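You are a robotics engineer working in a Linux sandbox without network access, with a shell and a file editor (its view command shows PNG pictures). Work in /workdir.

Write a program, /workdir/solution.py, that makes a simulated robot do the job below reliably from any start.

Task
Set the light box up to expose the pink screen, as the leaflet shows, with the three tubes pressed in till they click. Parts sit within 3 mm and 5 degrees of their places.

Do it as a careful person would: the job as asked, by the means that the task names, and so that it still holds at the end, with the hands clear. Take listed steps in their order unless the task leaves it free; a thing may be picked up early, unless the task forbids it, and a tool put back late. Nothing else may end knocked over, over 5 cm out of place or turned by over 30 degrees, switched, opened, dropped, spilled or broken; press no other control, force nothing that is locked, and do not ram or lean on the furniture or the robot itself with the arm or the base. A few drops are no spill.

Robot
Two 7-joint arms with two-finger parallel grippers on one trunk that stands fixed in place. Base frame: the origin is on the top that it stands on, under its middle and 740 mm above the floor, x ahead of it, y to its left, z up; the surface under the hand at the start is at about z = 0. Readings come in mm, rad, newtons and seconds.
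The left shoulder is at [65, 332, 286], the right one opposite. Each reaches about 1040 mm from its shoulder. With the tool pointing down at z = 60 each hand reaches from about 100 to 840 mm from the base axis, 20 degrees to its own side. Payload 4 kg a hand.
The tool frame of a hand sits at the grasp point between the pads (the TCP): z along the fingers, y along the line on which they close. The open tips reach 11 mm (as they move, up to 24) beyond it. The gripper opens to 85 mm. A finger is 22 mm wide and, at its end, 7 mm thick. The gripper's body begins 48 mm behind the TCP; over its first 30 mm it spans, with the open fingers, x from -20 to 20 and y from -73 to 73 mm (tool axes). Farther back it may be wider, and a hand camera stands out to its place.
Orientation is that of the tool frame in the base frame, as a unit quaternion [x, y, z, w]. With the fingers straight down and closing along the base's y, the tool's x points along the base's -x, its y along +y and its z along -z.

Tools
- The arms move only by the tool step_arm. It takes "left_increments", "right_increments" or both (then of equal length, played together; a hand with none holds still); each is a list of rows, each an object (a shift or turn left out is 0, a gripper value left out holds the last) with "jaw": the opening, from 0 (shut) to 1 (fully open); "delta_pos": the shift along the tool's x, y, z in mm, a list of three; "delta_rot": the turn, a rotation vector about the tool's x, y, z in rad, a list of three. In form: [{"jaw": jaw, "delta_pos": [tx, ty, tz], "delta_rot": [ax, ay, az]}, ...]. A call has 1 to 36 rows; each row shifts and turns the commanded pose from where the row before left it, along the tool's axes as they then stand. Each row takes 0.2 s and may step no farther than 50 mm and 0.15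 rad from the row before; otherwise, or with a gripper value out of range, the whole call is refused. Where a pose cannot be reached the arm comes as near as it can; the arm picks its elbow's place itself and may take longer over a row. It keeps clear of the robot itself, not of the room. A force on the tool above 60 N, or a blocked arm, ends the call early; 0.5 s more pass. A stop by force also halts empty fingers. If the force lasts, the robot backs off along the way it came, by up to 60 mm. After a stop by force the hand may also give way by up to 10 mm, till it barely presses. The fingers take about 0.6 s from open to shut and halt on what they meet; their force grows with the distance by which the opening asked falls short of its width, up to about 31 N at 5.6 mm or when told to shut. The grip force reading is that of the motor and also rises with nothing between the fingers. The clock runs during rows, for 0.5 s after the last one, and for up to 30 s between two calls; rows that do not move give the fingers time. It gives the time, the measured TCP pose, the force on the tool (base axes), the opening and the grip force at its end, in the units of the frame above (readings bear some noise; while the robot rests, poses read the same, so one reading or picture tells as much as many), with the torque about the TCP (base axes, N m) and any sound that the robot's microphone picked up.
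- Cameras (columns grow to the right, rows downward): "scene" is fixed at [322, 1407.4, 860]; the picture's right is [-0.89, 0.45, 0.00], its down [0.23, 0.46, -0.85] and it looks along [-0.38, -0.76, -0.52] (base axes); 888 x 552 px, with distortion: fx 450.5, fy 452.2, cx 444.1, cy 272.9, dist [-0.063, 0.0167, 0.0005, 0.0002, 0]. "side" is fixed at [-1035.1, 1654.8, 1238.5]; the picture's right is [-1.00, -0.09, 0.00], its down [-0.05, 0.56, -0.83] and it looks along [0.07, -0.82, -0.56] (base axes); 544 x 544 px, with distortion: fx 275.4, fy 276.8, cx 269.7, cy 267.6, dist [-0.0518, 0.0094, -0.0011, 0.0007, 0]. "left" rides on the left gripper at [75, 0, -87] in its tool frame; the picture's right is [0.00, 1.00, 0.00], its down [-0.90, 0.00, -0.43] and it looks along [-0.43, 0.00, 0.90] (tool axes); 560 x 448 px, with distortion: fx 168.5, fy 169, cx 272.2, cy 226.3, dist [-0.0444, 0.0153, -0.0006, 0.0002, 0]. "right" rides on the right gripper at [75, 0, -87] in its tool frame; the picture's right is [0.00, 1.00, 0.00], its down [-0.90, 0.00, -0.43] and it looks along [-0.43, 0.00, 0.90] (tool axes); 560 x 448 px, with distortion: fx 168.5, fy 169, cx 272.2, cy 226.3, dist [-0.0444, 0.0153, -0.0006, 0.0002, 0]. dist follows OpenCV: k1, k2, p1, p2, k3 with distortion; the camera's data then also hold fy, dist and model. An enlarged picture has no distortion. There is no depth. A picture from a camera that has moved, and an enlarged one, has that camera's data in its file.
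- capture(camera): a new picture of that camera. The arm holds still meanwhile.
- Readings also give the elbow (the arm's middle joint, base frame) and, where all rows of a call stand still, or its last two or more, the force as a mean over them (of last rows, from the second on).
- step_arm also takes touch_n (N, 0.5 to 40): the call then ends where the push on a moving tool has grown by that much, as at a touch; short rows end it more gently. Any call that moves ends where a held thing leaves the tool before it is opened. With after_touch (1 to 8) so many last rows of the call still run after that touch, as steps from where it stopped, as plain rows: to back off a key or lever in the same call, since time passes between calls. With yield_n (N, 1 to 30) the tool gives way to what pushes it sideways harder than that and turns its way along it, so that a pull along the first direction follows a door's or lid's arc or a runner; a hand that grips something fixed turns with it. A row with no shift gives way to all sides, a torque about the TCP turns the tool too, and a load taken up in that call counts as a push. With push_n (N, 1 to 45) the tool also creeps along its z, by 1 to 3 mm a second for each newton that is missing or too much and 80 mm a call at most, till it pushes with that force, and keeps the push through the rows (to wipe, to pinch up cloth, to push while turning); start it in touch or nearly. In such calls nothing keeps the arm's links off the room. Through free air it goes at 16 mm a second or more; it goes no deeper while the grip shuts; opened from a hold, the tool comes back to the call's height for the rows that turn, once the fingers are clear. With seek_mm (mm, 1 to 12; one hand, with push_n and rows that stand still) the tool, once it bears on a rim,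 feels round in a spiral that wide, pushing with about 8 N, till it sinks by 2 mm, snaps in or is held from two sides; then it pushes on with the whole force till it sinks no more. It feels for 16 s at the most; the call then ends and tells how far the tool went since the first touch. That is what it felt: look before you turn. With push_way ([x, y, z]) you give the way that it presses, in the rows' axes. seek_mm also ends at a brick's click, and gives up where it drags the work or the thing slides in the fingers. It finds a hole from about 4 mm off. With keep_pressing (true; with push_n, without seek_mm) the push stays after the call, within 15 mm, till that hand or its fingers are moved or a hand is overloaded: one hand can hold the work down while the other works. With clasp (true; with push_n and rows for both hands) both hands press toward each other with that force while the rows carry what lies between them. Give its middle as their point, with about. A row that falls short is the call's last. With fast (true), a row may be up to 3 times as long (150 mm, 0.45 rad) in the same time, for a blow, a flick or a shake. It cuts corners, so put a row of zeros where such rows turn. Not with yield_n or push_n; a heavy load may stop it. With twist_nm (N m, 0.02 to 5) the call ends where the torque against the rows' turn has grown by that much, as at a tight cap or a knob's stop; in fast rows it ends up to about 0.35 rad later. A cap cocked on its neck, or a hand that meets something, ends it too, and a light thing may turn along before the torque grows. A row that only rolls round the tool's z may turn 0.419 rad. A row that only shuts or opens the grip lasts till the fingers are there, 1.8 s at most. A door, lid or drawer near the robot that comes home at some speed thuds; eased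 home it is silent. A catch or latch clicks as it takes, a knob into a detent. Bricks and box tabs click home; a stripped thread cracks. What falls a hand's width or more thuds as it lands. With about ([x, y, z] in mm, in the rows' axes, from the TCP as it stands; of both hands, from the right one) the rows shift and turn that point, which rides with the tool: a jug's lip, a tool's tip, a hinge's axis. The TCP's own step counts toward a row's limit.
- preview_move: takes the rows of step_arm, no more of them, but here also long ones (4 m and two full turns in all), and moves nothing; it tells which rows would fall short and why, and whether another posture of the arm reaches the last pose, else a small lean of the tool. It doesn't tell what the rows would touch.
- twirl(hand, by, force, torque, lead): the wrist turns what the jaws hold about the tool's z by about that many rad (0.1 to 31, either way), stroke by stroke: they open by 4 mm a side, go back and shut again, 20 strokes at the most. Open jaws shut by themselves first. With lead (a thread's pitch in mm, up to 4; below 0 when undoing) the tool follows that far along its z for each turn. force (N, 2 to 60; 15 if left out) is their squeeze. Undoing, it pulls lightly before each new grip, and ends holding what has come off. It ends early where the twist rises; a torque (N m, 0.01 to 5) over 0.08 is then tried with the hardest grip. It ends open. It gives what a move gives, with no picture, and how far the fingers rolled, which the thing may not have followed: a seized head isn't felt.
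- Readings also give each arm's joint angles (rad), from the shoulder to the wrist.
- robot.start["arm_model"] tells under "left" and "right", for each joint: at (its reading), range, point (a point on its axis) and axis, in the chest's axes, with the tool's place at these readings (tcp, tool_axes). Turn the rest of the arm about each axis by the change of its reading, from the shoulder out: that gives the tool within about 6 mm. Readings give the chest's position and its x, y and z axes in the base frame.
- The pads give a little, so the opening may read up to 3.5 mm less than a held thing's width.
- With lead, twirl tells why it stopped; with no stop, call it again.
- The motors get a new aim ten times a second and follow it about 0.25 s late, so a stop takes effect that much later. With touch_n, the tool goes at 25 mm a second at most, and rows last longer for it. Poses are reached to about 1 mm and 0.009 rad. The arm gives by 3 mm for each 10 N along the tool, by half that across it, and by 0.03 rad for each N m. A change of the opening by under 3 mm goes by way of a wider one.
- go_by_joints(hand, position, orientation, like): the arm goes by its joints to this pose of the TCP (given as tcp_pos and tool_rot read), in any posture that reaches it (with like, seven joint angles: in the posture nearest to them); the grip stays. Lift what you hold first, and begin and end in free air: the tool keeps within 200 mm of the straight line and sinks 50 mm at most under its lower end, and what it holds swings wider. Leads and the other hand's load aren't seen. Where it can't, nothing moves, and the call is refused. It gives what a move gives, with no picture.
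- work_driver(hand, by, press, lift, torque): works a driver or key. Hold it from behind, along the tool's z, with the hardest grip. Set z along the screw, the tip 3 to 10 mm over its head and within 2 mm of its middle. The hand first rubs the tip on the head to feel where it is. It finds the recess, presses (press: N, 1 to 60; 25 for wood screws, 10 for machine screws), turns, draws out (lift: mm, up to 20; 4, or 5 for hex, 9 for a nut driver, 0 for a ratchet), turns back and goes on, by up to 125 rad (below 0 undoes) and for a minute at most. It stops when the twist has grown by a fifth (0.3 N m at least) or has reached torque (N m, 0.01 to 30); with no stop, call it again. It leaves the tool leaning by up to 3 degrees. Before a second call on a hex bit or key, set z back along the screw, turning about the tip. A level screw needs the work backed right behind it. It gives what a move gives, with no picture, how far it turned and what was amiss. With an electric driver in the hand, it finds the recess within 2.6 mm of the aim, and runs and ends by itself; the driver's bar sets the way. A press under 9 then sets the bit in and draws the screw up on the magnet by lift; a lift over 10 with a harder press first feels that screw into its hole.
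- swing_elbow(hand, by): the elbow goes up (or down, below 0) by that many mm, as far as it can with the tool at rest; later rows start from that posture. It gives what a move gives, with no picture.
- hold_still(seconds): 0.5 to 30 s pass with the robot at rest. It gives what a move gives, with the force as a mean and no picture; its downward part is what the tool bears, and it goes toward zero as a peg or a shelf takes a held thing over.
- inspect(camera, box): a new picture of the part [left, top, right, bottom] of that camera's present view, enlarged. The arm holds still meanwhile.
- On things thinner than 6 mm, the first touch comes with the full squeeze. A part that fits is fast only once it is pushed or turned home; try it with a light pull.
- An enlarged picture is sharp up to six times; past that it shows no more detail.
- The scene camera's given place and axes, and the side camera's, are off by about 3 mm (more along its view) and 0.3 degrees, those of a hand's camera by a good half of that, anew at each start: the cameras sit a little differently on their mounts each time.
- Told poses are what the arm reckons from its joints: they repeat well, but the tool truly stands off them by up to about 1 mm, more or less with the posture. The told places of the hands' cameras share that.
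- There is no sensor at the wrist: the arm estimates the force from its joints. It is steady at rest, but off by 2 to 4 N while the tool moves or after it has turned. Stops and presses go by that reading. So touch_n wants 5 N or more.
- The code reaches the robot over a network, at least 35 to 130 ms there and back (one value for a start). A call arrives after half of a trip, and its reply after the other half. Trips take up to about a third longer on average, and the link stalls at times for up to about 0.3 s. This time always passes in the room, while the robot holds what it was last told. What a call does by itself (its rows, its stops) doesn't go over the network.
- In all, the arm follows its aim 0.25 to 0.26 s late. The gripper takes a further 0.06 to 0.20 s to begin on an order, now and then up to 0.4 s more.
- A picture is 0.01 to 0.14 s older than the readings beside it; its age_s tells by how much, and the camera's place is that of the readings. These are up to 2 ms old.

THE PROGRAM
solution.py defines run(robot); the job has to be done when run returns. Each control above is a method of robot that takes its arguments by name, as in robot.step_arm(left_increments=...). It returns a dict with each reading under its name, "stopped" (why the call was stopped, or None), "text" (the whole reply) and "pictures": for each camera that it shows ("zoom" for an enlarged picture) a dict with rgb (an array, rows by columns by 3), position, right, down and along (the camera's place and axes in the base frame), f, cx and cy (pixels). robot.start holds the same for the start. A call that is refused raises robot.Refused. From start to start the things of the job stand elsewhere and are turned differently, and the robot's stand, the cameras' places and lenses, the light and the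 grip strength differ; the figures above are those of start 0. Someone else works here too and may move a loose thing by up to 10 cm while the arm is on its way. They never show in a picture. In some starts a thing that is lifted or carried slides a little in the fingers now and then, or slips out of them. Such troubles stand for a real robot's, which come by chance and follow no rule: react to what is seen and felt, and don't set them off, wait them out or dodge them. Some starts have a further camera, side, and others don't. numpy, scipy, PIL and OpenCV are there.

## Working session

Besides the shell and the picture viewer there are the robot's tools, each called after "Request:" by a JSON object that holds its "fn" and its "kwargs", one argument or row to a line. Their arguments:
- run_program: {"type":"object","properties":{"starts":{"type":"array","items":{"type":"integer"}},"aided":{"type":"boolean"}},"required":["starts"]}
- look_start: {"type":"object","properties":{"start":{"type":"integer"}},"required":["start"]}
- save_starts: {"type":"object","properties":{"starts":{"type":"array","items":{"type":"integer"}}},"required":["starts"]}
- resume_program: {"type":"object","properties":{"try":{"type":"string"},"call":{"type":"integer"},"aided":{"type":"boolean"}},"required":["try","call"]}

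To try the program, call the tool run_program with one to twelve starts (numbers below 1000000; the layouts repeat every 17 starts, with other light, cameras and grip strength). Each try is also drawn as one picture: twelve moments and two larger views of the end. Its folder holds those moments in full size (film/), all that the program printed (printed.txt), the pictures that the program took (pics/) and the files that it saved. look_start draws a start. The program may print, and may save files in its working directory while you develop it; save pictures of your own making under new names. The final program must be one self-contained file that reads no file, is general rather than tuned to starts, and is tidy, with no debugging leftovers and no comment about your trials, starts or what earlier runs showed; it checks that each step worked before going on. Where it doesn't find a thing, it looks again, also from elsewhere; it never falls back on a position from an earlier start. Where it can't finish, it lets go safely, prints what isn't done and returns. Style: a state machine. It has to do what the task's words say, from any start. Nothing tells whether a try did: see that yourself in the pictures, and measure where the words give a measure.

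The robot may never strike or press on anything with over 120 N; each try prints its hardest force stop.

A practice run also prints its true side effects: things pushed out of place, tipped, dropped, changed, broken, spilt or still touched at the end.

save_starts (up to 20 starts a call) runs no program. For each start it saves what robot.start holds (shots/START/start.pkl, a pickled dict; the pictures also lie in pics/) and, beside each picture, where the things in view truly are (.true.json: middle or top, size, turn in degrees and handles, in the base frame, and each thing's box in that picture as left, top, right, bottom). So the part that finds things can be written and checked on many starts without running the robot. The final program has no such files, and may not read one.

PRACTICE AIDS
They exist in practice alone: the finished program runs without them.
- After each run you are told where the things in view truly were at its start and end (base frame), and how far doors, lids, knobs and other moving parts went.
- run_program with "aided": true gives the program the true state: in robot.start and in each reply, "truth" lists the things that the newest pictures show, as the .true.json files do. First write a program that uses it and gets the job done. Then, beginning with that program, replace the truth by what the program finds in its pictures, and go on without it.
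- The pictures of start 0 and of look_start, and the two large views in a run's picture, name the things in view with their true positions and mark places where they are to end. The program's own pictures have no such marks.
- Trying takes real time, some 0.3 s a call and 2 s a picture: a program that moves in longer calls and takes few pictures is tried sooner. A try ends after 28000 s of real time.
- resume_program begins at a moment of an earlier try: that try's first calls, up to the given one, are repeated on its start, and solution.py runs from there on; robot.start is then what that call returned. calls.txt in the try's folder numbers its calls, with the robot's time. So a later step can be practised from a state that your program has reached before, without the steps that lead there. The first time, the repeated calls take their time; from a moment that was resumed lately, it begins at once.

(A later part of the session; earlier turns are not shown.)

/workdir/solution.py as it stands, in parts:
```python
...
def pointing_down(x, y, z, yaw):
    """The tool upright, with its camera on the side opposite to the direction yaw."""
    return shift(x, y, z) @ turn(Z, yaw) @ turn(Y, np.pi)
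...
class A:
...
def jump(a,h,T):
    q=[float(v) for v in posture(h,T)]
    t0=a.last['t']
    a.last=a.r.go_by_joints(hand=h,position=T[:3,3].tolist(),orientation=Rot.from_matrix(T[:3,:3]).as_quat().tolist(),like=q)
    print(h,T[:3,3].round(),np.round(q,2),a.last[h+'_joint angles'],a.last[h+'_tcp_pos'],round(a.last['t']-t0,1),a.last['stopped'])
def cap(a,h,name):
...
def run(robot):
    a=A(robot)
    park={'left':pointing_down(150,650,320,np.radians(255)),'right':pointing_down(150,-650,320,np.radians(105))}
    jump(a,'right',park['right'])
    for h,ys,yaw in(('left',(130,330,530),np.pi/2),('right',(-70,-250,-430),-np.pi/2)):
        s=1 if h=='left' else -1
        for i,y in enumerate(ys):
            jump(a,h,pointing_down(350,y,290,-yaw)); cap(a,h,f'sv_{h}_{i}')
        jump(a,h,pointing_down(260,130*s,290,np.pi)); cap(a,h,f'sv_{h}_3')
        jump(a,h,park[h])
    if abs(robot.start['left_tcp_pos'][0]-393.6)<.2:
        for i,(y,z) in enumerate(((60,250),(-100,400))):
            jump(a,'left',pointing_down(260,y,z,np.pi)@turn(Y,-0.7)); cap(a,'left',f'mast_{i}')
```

View /workdir/pics/m.png

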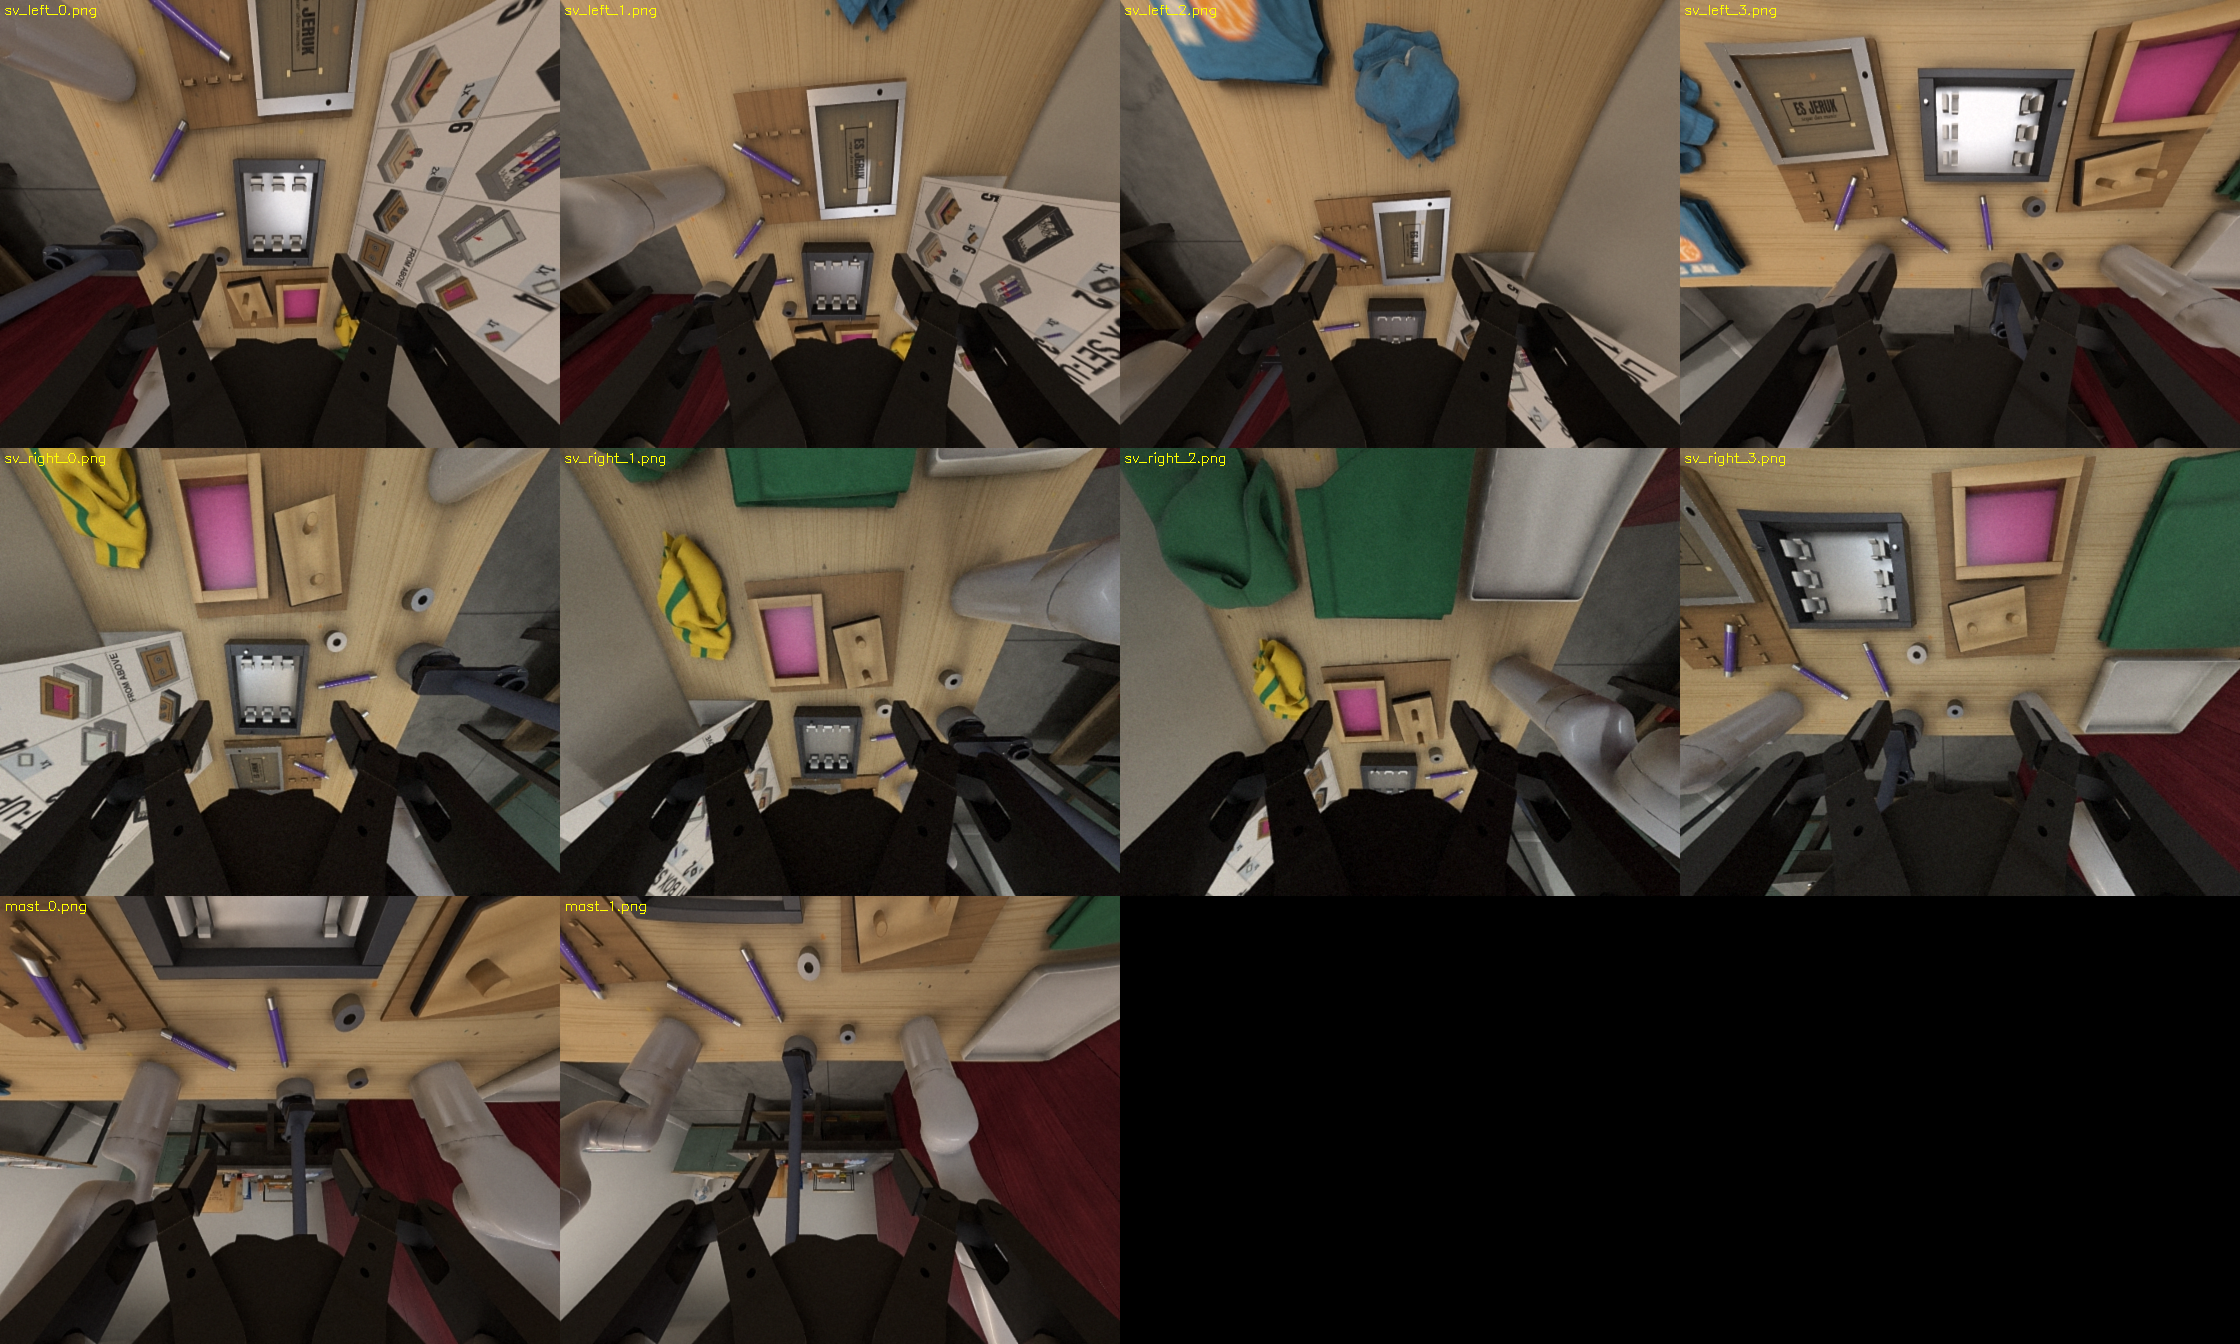

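```bash
cd /workdir; python3 - <<'EOF'
s=open('solution.py').read()
s=s.replace("(130,330,530)","(20,230,440)").replace("(-70,-250,-430)","(-20,-220,-400)")
s=s[:s.index("    if abs(robot.start['left_tcp_pos']")]
s=s.replace("    print(h,T[:3,3].round()","    if a.last['stopped']: print(h,T[:3,3].round()")
s=s.replace("    a=A(robot)\n    park","    a=A(robot); pickle.dump(robot.start,open('start.pkl','wb'))\n    park")
open('solution.py','w').write(s)
EOF
cp solution.py dev/collect_survey.py
```

```text
(no output)
```

Request:
{"fn": "run_program", "kwargs": {
  "starts": [0,1,2,3,4,5,6,7,8]
}}

```text
start 0: the program ran to its end; ended at 57 s after 27 calls; force stops 0; side effects: none; picture: runs/007_start0/film.png
truly, at the start (base frame, mm): framed film glass middle [398.0, 382.0, 17.0], turned -86.0 degrees; coated screen middle [435.0, -227.0, 21.0], turned -87.0 degrees; pressure pad middle [286.0, -204.0, 43.0], turned 104.0 degrees; ring weight middle [61.0, -139.0, 14.0], turned 61.0 degrees; ring weight middle [215.0, -54.0, 14.0], turned -136.0 degrees; lamp tube middle [167.0, 48.0, 8.0], turned -167.0 degrees; lamp tube middle [135.0, 196.0, 8.0], turned 49.0 degrees; lamp tube middle [219.0, 374.0, 17.0], turned 148.0 degrees; tube board middle [334.0, 378.0, 12.0], turned -86.0 degrees; light box middle [361.0, 65.0, 33.0], turned -90.0 degrees; pad board middle [360.0, -232.0, 5.0], turned -87.0 degrees; light box leaflet middle [644.0, 140.0, 133.0], turned -89.0 degrees; blue t-shirt middle [380.0, 682.0, 36.0], its own corners (two of the hem, then the upper outer ends) [[301.0, 683.0, 2.0], [373.0, 693.0, 2.0], [427.0, 590.0, 1.0], [325.0, 765.0, 1.0]], the middle of its top edge [463.0, 669.0, 5.0], 19% lying open
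truly, at the end (base frame, mm): framed film glass middle [398.0, 382.0, 17.0], turned -86.0 degrees; coated screen middle [435.0, -227.0, 21.0], turned -87.0 degrees; pressure pad middle [286.0, -204.0, 43.0], turned 104.0 degrees; ring weight middle [61.0, -139.0, 14.0], turned 61.0 degrees; ring weight middle [215.0, -54.0, 14.0], turned -136.0 degrees; lamp tube middle [167.0, 48.0, 8.0], turned -167.0 degrees; lamp tube middle [135.0, 196.0, 8.0], turned 49.0 degrees; lamp tube middle [219.0, 374.0, 17.0], turned 148.0 degrees; white tray middle [98.0, -630.0, 18.0], turned -90.0 degrees; folded blue t-shirt middle [130.0, 795.0, 31.0], turned -89.0 degrees; folded blue t-shirt middle [140.0, 799.0, 10.0], turned -91.0 degrees; blue t-shirt middle [380.0, 682.0, 36.0], its own corners (two of the hem, then the upper outer ends) [[301.0, 683.0, 2.0], [373.0, 693.0, 2.0], [427.0, 590.0, 1.0], [325.0, 765.0, 1.0]], the middle of its top edge [463.0, 669.0, 5.0], 19% lying open; folded green shorts middle [367.0, -620.0, 24.0], turned -89.0 degrees; folded green shorts middle [359.0, -623.0, 8.0], turned -91.0 degrees

start 1: the program ran to its end; ended at 68 s after 27 calls; force stops 0; side effects: none; picture: runs/007_start1/film.png
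truly, at the start (base frame, mm): framed film glass middle [437.0, 342.0, 17.0], turned 97.0 degrees; coated screen middle [429.0, -204.0, 21.0], turned -87.0 degrees; pressure pad middle [142.0, -185.0, 40.0], turned -147.0 degrees; ring weight middle [193.0, -316.0, 20.0], turned -14.0 degrees; ring weight middle [313.0, -343.0, 21.0], turned -37.0 degrees; lamp tube middle [217.0, 265.0, 17.0], turned -24.0 degrees; lamp tube middle [148.0, 137.0, 8.0], turned 114.0 degrees; lamp tube middle [157.0, 400.0, 13.0], turned 1.0 degrees; light box middle [361.0, 65.0, 33.0], turned -90.0 degrees; light box leaflet middle [652.0, 47.0, 133.0], turned -90.0 degrees; yellow towel middle [618.0, -311.0, 26.0], its own corners [[628.0, -323.0, 3.0], [631.0, -421.0, 28.0], [616.0, -394.0, 52.0], [680.0, -198.0, 10.0]], 21% lying open; pad board middle [354.0, -208.0, 5.0], turned -87.0 degrees; tube board middle [354.0, 368.0, 12.0], turned -88.0 degrees
truly, at the end (base frame, mm): framed film glass middle [437.0, 342.0, 17.0], turned 97.0 degrees; coated screen middle [429.0, -204.0, 21.0], turned -87.0 degrees; pressure pad middle [142.0, -185.0, 40.0], turned -147.0 degrees; ring weight middle [193.0, -316.0, 20.0], turned -14.0 degrees; ring weight middle [313.0, -343.0, 21.0], turned -37.0 degrees; lamp tube middle [217.0, 265.0, 17.0], turned -24.0 degrees; lamp tube middle [148.0, 137.0, 8.0], turned 114.0 degrees; lamp tube middle [157.0, 400.0, 13.0], turned 1.0 degrees; white tray middle [98.0, -630.0, 18.0], turned -90.0 degrees; folded blue t-shirt middle [130.0, 795.0, 31.0], turned -89.0 degrees; folded blue t-shirt middle [140.0, 799.0, 10.0], turned -91.0 degrees; blue t-shirt middle [380.0, 682.0, 36.0], its own corners (two of the hem, then the upper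 outer ends) [[301.0, 683.0, 2.0], [373.0, 693.0, 2.0], [427.0, 590.0, 1.0], [325.0, 765.0, 1.0]], the middle of its top edge [463.0, 669.0, 5.0], 19% lying open; folded green shorts middle [367.0, -620.0, 24.0], turned -89.0 degrees; folded green shorts middle [359.0, -623.0, 8.0], turned -91.0 degrees

start 2: the program ran to its end; ended at 67 s after 27 calls; force stops 0; side effects: none; picture: runs/007_start2/film.png
truly, at the start (base frame, mm): framed film glass middle [433.0, 153.0, 17.0], turned -91.0 degrees; coated screen middle [437.0, -420.0, 21.0], turned -90.0 degrees; pressure pad middle [154.0, -166.0, 34.0], turned 71.0 degrees; ring weight middle [248.0, -359.0, 23.0], turned 96.0 degrees; ring weight middle [199.0, -446.0, 21.0], turned -25.0 degrees; lamp tube middle [135.0, 157.0, 8.0], turned 142.0 degrees; lamp tube middle [179.0, -13.0, 8.0], turned -36.0 degrees; lamp tube middle [317.0, 155.0, 23.0], turned -91.0 degrees; light box leaflet middle [652.0, -129.0, 133.0], turned -90.0 degrees; pad board middle [362.0, -420.0, 5.0], turned -90.0 degrees; yellow towel middle [618.0, -511.0, 26.0], its own corners [[628.0, -523.0, 3.0], [631.0, -621.0, 28.0], [616.0, -594.0, 52.0], [680.0, -398.0, 10.0]], 21% lying open; light box middle [361.0, -135.0, 33.0], turned -90.0 degrees; tube board middle [368.0, 154.0, 12.0], turned -91.0 degrees; folded green shorts middle [367.0, -820.0, 24.0], turned -89.0 degrees; folded green shorts middle [359.0, -823.0, 8.0], turned -91.0 degrees; green shorts middle [622.0, -791.0, 33.0], its own corners (two of the hem, then the upper outer ends) [[571.0, -778.0, 1.0], [581.0, -898.0, 1.0], [691.0, -920.0, 4.0], [713.0, -773.0, 4.0]], the middle of its top edge [641.0, -869.0, 2.0], 17% lying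 open
truly, at the end (base frame, mm): framed film glass middle [433.0, 153.0, 17.0], turned -91.0 degrees; coated screen middle [437.0, -420.0, 21.0], turned -90.0 degrees; pressure pad middle [154.0, -166.0, 34.0], turned 71.0 degrees; ring weight middle [248.0, -359.0, 23.0], turned 96.0 degrees; ring weight middle [199.0, -446.0, 21.0], turned -25.0 degrees; lamp tube middle [135.0, 157.0, 8.0], turned 142.0 degrees; lamp tube middle [179.0, -13.0, 8.0], turned -36.0 degrees; lamp tube middle [317.0, 155.0, 23.0], turned -91.0 degrees; folded blue t-shirt middle [130.0, 595.0, 31.0], turned -89.0 degrees; folded blue t-shirt middle [140.0, 599.0, 10.0], turned -91.0 degrees; white tray middle [98.0, -830.0, 18.0], turned -90.0 degrees; folded green shorts middle [367.0, -820.0, 24.0], turned -89.0 degrees; blue t-shirt middle [380.0, 482.0, 36.0], its own corners (two of the hem, then the upper outer ends) [[301.0, 483.0, 2.0], [373.0, 493.0, 2.0], [428.0, 390.0, 1.0], [325.0, 565.0, 1.0]], the middle of its top edge [463.0, 469.0, 5.0], 19% lying open; folded green shorts middle [359.0, -823.0, 8.0], turned -91.0 degrees; pad board middle [362.0, -420.0, 5.0], turned -90.0 degrees

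start 3: the program ran to its end; ended at 67 s after 27 calls; force stops 0; side effects: none; picture: runs/007_start3/film.png
truly, at the start (base frame, mm): framed film glass middle [431.0, 380.0, 17.0], turned -90.0 degrees; coated screen middle [436.0, -226.0, 21.0], turned -90.0 degrees; pressure pad middle [271.0, -181.0, 43.0], turned -90.0 degrees; ring weight middle [154.0, -105.0, 14.0], turned -64.0 degrees; ring weight middle [74.0, -119.0, 14.0], turned -26.0 degrees; lamp tube middle [197.0, 290.0, 15.0], turned -163.0 degrees; lamp tube middle [155.0, 69.0, 8.0], turned 140.0 degrees; lamp tube middle [147.0, 375.0, 8.0], turned -81.0 degrees; tube board middle [366.0, 380.0, 12.0], turned -90.0 degrees; light box leaflet middle [641.0, 64.0, 133.0], turned -90.0 degrees; light box middle [361.0, 65.0, 33.0], turned -90.0 degrees; pad board middle [361.0, -225.0, 5.0], turned -90.0 degrees; yellow towel middle [618.0, -311.0, 26.0], its own corners [[628.0, -323.0, 3.0], [631.0, -422.0, 28.0], [616.0, -395.0, 52.0], [680.0, -198.0, 10.0]], 21% lying open
truly, at the end (base frame, mm): framed film glass middle [431.0, 380.0, 17.0], turned -90.0 degrees; coated screen middle [436.0, -226.0, 21.0], turned -90.0 degrees; pressure pad middle [271.0, -181.0, 43.0], turned -90.0 degrees; ring weight middle [154.0, -105.0, 14.0], turned -64.0 degrees; ring weight middle [74.0, -119.0, 14.0], turned -26.0 degrees; lamp tube middle [197.0, 290.0, 15.0], turned -163.0 degrees; lamp tube middle [155.0, 69.0, 8.0], turned 140.0 degrees; lamp tube middle [147.0, 375.0, 8.0], turned -81.0 degrees; white tray middle [98.0, -630.0, 18.0], turned -90.0 degrees; folded blue t-shirt middle [130.0, 795.0, 31.0], turned -89.0 degrees; folded blue t-shirt middle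 [140.0, 799.0, 10.0], turned -91.0 degrees; blue t-shirt middle [380.0, 682.0, 36.0], its own corners (two of the hem, then the upper outer ends) [[301.0, 682.0, 2.0], [373.0, 693.0, 2.0], [428.0, 590.0, 1.0], [326.0, 765.0, 1.0]], the middle of its top edge [463.0, 669.0, 5.0], 19% lying open; folded green shorts middle [367.0, -620.0, 24.0], turned -89.0 degrees; folded green shorts middle [359.0, -623.0, 8.0], turned -91.0 degrees

start 4: the program ran to its end; ended at 55 s after 27 calls; force stops 0; side effects: none; picture: runs/007_start4/film.png
truly, at the start (base frame, mm): framed film glass middle [444.0, 368.0, 17.0], turned -90.0 degrees; coated screen middle [461.0, -264.0, 21.0], turned -3.0 degrees; pressure pad middle [177.0, -119.0, 40.0], turned 174.0 degrees; ring weight middle [74.0, -249.0, 14.0], turned 89.0 degrees; ring weight middle [294.0, -274.0, 23.0], turned 75.0 degrees; lamp tube middle [245.0, 370.0, 23.0], turned -90.0 degrees; lamp tube middle [171.0, 371.0, 8.0], turned -76.0 degrees; lamp tube middle [234.0, 110.0, 8.0], turned 104.0 degrees; tube board middle [379.0, 369.0, 12.0], turned -90.0 degrees; light box middle [361.0, 65.0, 33.0], turned -90.0 degrees; pad board middle [371.0, -205.0, 5.0], turned -92.0 degrees; blue t-shirt middle [380.0, 682.0, 36.0], its own corners (two of the hem, then the upper outer ends) [[301.0, 683.0, 2.0], [373.0, 693.0, 2.0], [427.0, 590.0, 1.0], [325.0, 765.0, 1.0]], the middle of its top edge [463.0, 669.0, 5.0], 19% lying open; light box leaflet middle [648.0, 70.0, 133.0], turned -90.0 degrees
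truly, at the end (base frame, mm): framed film glass middle [444.0, 368.0, 17.0], turned -90.0 degrees; coated screen middle [461.0, -264.0, 21.0], turned -3.0 degrees; pressure pad middle [177.0, -119.0, 40.0], turned 174.0 degrees; ring weight middle [74.0, -249.0, 14.0], turned 89.0 degrees; ring weight middle [294.0, -274.0, 23.0], turned 75.0 degrees; lamp tube middle [245.0, 370.0, 23.0], turned -90.0 degrees; lamp tube middle [171.0, 371.0, 8.0], turned -76.0 degrees; lamp tube middle [234.0, 110.0, 8.0], turned 104.0 degrees; white tray middle [98.0, -630.0, 18.0], turned -90.0 degrees; folded blue t-shirt middle [130.0, 795.0, 31.0], turned -89.0 degrees; folded blue t-shirt middle [140.0, 799.0, 10.0], turned -91.0 degrees; blue t-shirt middle [380.0, 682.0, 36.0], its own corners (two of the hem, then the upper outer ends) [[301.0, 683.0, 2.0], [373.0, 693.0, 2.0], [427.0, 590.0, 1.0], [325.0, 765.0, 1.0]], the middle of its top edge [463.0, 669.0, 5.0], 19% lying open; folded green shorts middle [367.0, -620.0, 24.0], turned -89.0 degrees; folded green shorts middle [359.0, -623.0, 8.0], turned -91.0 degrees

start 5: the program ran to its end; ended at 67 s after 27 calls; force stops 0; side effects: none; picture: runs/007_start5/film.png
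truly, at the start (base frame, mm): framed film glass middle [434.0, 303.0, 17.0], turned -88.0 degrees; coated screen middle [453.0, -331.0, 21.0], turned -90.0 degrees; pressure pad middle [231.0, -296.0, 43.0], turned -151.0 degrees; ring weight middle [219.0, -92.0, 14.0], turned 45.0 degrees; ring weight middle [263.0, -421.0, 23.0], turned -123.0 degrees; lamp tube middle [190.0, 264.0, 8.0], turned -90.0 degrees; lamp tube middle [277.0, 297.0, 23.0], turned -88.0 degrees; lamp tube middle [145.0, 82.0, 8.0], turned 156.0 degrees; light box middle [361.0, -35.0, 33.0], turned -90.0 degrees; light box leaflet middle [648.0, -30.0, 133.0], turned -90.0 degrees; pad board middle [378.0, -330.0, 5.0], turned -90.0 degrees; tube board middle [369.0, 300.0, 12.0], turned -88.0 degrees; yellow towel middle [618.0, -411.0, 26.0], its own corners [[628.0, -423.0, 3.0], [631.0, -521.0, 28.0], [616.0, -494.0, 52.0], [680.0, -298.0, 10.0]], 21% lying open
truly, at the end (base frame, mm): framed film glass middle [434.0, 303.0, 17.0], turned -88.0 degrees; coated screen middle [453.0, -331.0, 21.0], turned -90.0 degrees; pressure pad middle [231.0, -296.0, 43.0], turned -151.0 degrees; ring weight middle [219.0, -92.0, 14.0], turned 45.0 degrees; ring weight middle [263.0, -421.0, 23.0], turned -123.0 degrees; lamp tube middle [190.0, 264.0, 8.0], turned -90.0 degrees; lamp tube middle [277.0, 297.0, 23.0], turned -88.0 degrees; lamp tube middle [145.0, 82.0, 8.0], turned 156.0 degrees; folded blue t-shirt middle [130.0, 695.0, 31.0], turned -89.0 degrees; folded blue t-shirt middle [140.0, 699.0, 10.0], turned -91.0 degrees; white tray middle [98.0, -730.0, 18.0], turned -90.0 degrees; folded green shorts middle [367.0, -720.0, 24.0], turned -89.0 degrees; blue t-shirt middle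 [380.0, 582.0, 36.0], its own corners (two of the hem, then the upper outer ends) [[301.0, 583.0, 2.0], [373.0, 593.0, 2.0], [427.0, 490.0, 1.0], [325.0, 665.0, 1.0]], the middle of its top edge [463.0, 569.0, 5.0], 19% lying open; folded green shorts middle [359.0, -723.0, 8.0], turned -91.0 degrees

start 6: the program ran to its end; ended at 53 s after 27 calls; force stops 0; side effects: none; picture: runs/007_start6/film.png
truly, at the start (base frame, mm): framed film glass middle [432.0, 519.0, 17.0], turned 3.0 degrees; coated screen middle [387.0, -95.0, 21.0], turned 142.0 degrees; pressure pad middle [146.0, -75.0, 40.0], turned 117.0 degrees; ring weight middle [214.0, -235.0, 23.0], turned -142.0 degrees; ring weight middle [284.0, -254.0, 21.0], turned -117.0 degrees; lamp tube middle [189.0, 192.0, 8.0], turned 85.0 degrees; lamp tube middle [142.0, 535.0, 14.0], turned -44.0 degrees; lamp tube middle [485.0, 216.0, 8.0], turned -80.0 degrees; light box leaflet middle [635.0, 184.0, 133.0], turned -91.0 degrees; light box middle [361.0, 165.0, 33.0], turned -90.0 degrees; tube board middle [323.0, 488.0, 12.0], turned -96.0 degrees; pad board middle [343.0, -125.0, 5.0], turned -93.0 degrees; yellow towel middle [618.0, -211.0, 26.0], its own corners [[628.0, -223.0, 3.0], [631.0, -322.0, 28.0], [616.0, -295.0, 52.0], [680.0, -98.0, 10.0]], 21% lying open; blue t-shirt middle [380.0, 782.0, 36.0], its own corners (two of the hem, then the upper outer ends) [[301.0, 782.0, 2.0], [373.0, 793.0, 2.0], [428.0, 690.0, 1.0], [326.0, 865.0, 1.0]], the middle of its top edge [463.0, 769.0, 5.0], 19% lying open
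truly, at the end (base frame, mm): framed film glass middle [432.0, 519.0, 17.0], turned 3.0 degrees; coated screen middle [387.0, -95.0, 21.0], turned 142.0 degrees; pressure pad middle [146.0, -75.0, 40.0], turned 117.0 degrees; ring weight middle [214.0, -235.0, 23.0], turned -142.0 degrees; ring weight middle [284.0, -254.0, 21.0], turned -117.0 degrees; lamp tube middle [189.0, 192.0, 8.0], turned 85.0 degrees; lamp tube middle [142.0, 535.0, 14.0], turned -44.0 degrees; lamp tube middle [485.0, 216.0, 8.0], turned -80.0 degrees; white tray middle [98.0, -530.0, 18.0], turned -90.0 degrees; folded green shorts middle [367.0, -520.0, 24.0], turned -89.0 degrees; folded blue t-shirt middle [130.0, 895.0, 31.0], turned -89.0 degrees; blue t-shirt middle [380.0, 782.0, 36.0], its own corners (two of the hem, then the upper outer ends) [[301.0, 782.0, 2.0], [373.0, 793.0, 2.0], [428.0, 690.0, 1.0], [326.0, 865.0, 1.0]], the middle of its top edge [463.0, 769.0, 5.0], 19% lying open; folded green shorts middle [359.0, -523.0, 8.0], turned -91.0 degrees; tube board middle [323.0, 488.0, 12.0], turned -96.0 degrees; folded blue t-shirt middle [140.0, 899.0, 10.0], turned -91.0 degrees

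start 7: the program ran to its end; ended at 67 s after 27 calls; force stops 0; side effects: none; picture: runs/007_start7/film.png
truly, at the start (base frame, mm): framed film glass middle [496.0, 316.0, 17.0], turned 14.0 degrees; coated screen middle [413.0, -388.0, 21.0], turned -106.0 degrees; pressure pad middle [220.0, -305.0, 43.0], turned 9.0 degrees; ring weight middle [233.0, -154.0, 14.0], turned 28.0 degrees; ring weight middle [237.0, -454.0, 23.0], turned -140.0 degrees; lamp tube middle [176.0, 97.0, 8.0], turned -100.0 degrees; lamp tube middle [175.0, 238.0, 14.0], turned -147.0 degrees; lamp tube middle [412.0, 96.0, 8.0], turned 0.0 degrees; tube board middle [362.0, 255.0, 12.0], turned -90.0 degrees; light box middle [361.0, -35.0, 33.0], turned -90.0 degrees; light box leaflet middle [648.0, -30.0, 133.0], turned -90.0 degrees; yellow towel middle [618.0, -411.0, 26.0], its own corners [[628.0, -423.0, 3.0], [631.0, -521.0, 28.0], [616.0, -494.0, 52.0], [680.0, -298.0, 10.0]], 21% lying open; pad board middle [341.0, -367.0, 5.0], turned -106.0 degrees
truly, at the end (base frame, mm): framed film glass middle [496.0, 316.0, 17.0], turned 14.0 degrees; coated screen middle [413.0, -388.0, 21.0], turned -106.0 degrees; pressure pad middle [220.0, -305.0, 43.0], turned 9.0 degrees; ring weight middle [233.0, -154.0, 14.0], turned 28.0 degrees; ring weight middle [237.0, -454.0, 23.0], turned -140.0 degrees; lamp tube middle [176.0, 97.0, 8.0], turned -100.0 degrees; lamp tube middle [175.0, 238.0, 14.0], turned -147.0 degrees; lamp tube middle [412.0, 96.0, 8.0], turned 0.0 degrees; folded blue t-shirt middle [130.0, 695.0, 31.0], turned -89.0 degrees; folded blue t-shirt middle [140.0, 699.0, 10.0], turned -91.0 degrees; white tray middle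 [98.0, -730.0, 18.0], turned -90.0 degrees; folded green shorts middle [367.0, -720.0, 24.0], turned -89.0 degrees; blue t-shirt middle [380.0, 582.0, 36.0], its own corners (two of the hem, then the upper outer ends) [[301.0, 583.0, 2.0], [373.0, 593.0, 2.0], [427.0, 490.0, 1.0], [325.0, 665.0, 1.0]], the middle of its top edge [463.0, 569.0, 5.0], 19% lying open; folded green shorts middle [359.0, -723.0, 8.0], turned -91.0 degrees

start 8: the program ran to its end; ended at 66 s after 27 calls; force stops 0; side effects: none; picture: runs/007_start8/film.png
truly, at the start (base frame, mm): framed film glass middle [441.0, 358.0, 17.0], turned -91.0 degrees; coated screen middle [423.0, -180.0, 21.0], turned 14.0 degrees; pressure pad middle [173.0, -106.0, 41.0], turned 122.0 degrees; ring weight middle [241.0, -256.0, 23.0], turned -124.0 degrees; ring weight middle [467.0, -323.0, 23.0], turned 147.0 degrees; lamp tube middle [221.0, 125.0, 8.0], turned 89.0 degrees; lamp tube middle [166.0, 257.0, 8.0], turned 104.0 degrees; lamp tube middle [263.0, 289.0, 17.0], turned 96.0 degrees; pad board middle [361.0, -217.0, 5.0], turned -88.0 degrees; light box leaflet middle [648.0, 70.0, 133.0], turned -90.0 degrees; light box middle [361.0, 65.0, 33.0], turned -90.0 degrees; tube board middle [376.0, 359.0, 12.0], turned -91.0 degrees; yellow towel middle [618.0, -311.0, 26.0], its own corners [[628.0, -323.0, 3.0], [631.0, -422.0, 28.0], [616.0, -395.0, 52.0], [680.0, -198.0, 10.0]], 21% lying open
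truly, at the end (base frame, mm): framed film glass middle [441.0, 358.0, 17.0], turned -91.0 degrees; coated screen middle [423.0, -180.0, 21.0], turned 14.0 degrees; pressure pad middle [173.0, -106.0, 41.0], turned 122.0 degrees; ring weight middle [241.0, -256.0, 23.0], turned -124.0 degrees; ring weight middle [467.0, -323.0, 23.0], turned 147.0 degrees; lamp tube middle [221.0, 125.0, 8.0], turned 89.0 degrees; lamp tube middle [166.0, 257.0, 8.0], turned 104.0 degrees; lamp tube middle [263.0, 289.0, 17.0], turned 96.0 degrees; white tray middle [98.0, -630.0, 18.0], turned -90.0 degrees; folded blue t-shirt middle [130.0, 795.0, 31.0], turned -89.0 degrees; folded blue t-shirt middle [140.0, 799.0, 10.0], turned -91.0 degrees; folded green shorts middle [367.0, -620.0, 24.0], turned -89.0 degrees; blue t-shirt middle [380.0, 682.0, 36.0], its own corners (two of the hem, then the upper outer ends) [[301.0, 682.0, 2.0], [373.0, 693.0, 2.0], [428.0, 590.0, 1.0], [326.0, 765.0, 1.0]], the middle of its top edge [463.0, 669.0, 5.0], 19% lying open; folded green shorts middle [359.0, -623.0, 8.0], turned -91.0 degrees
```

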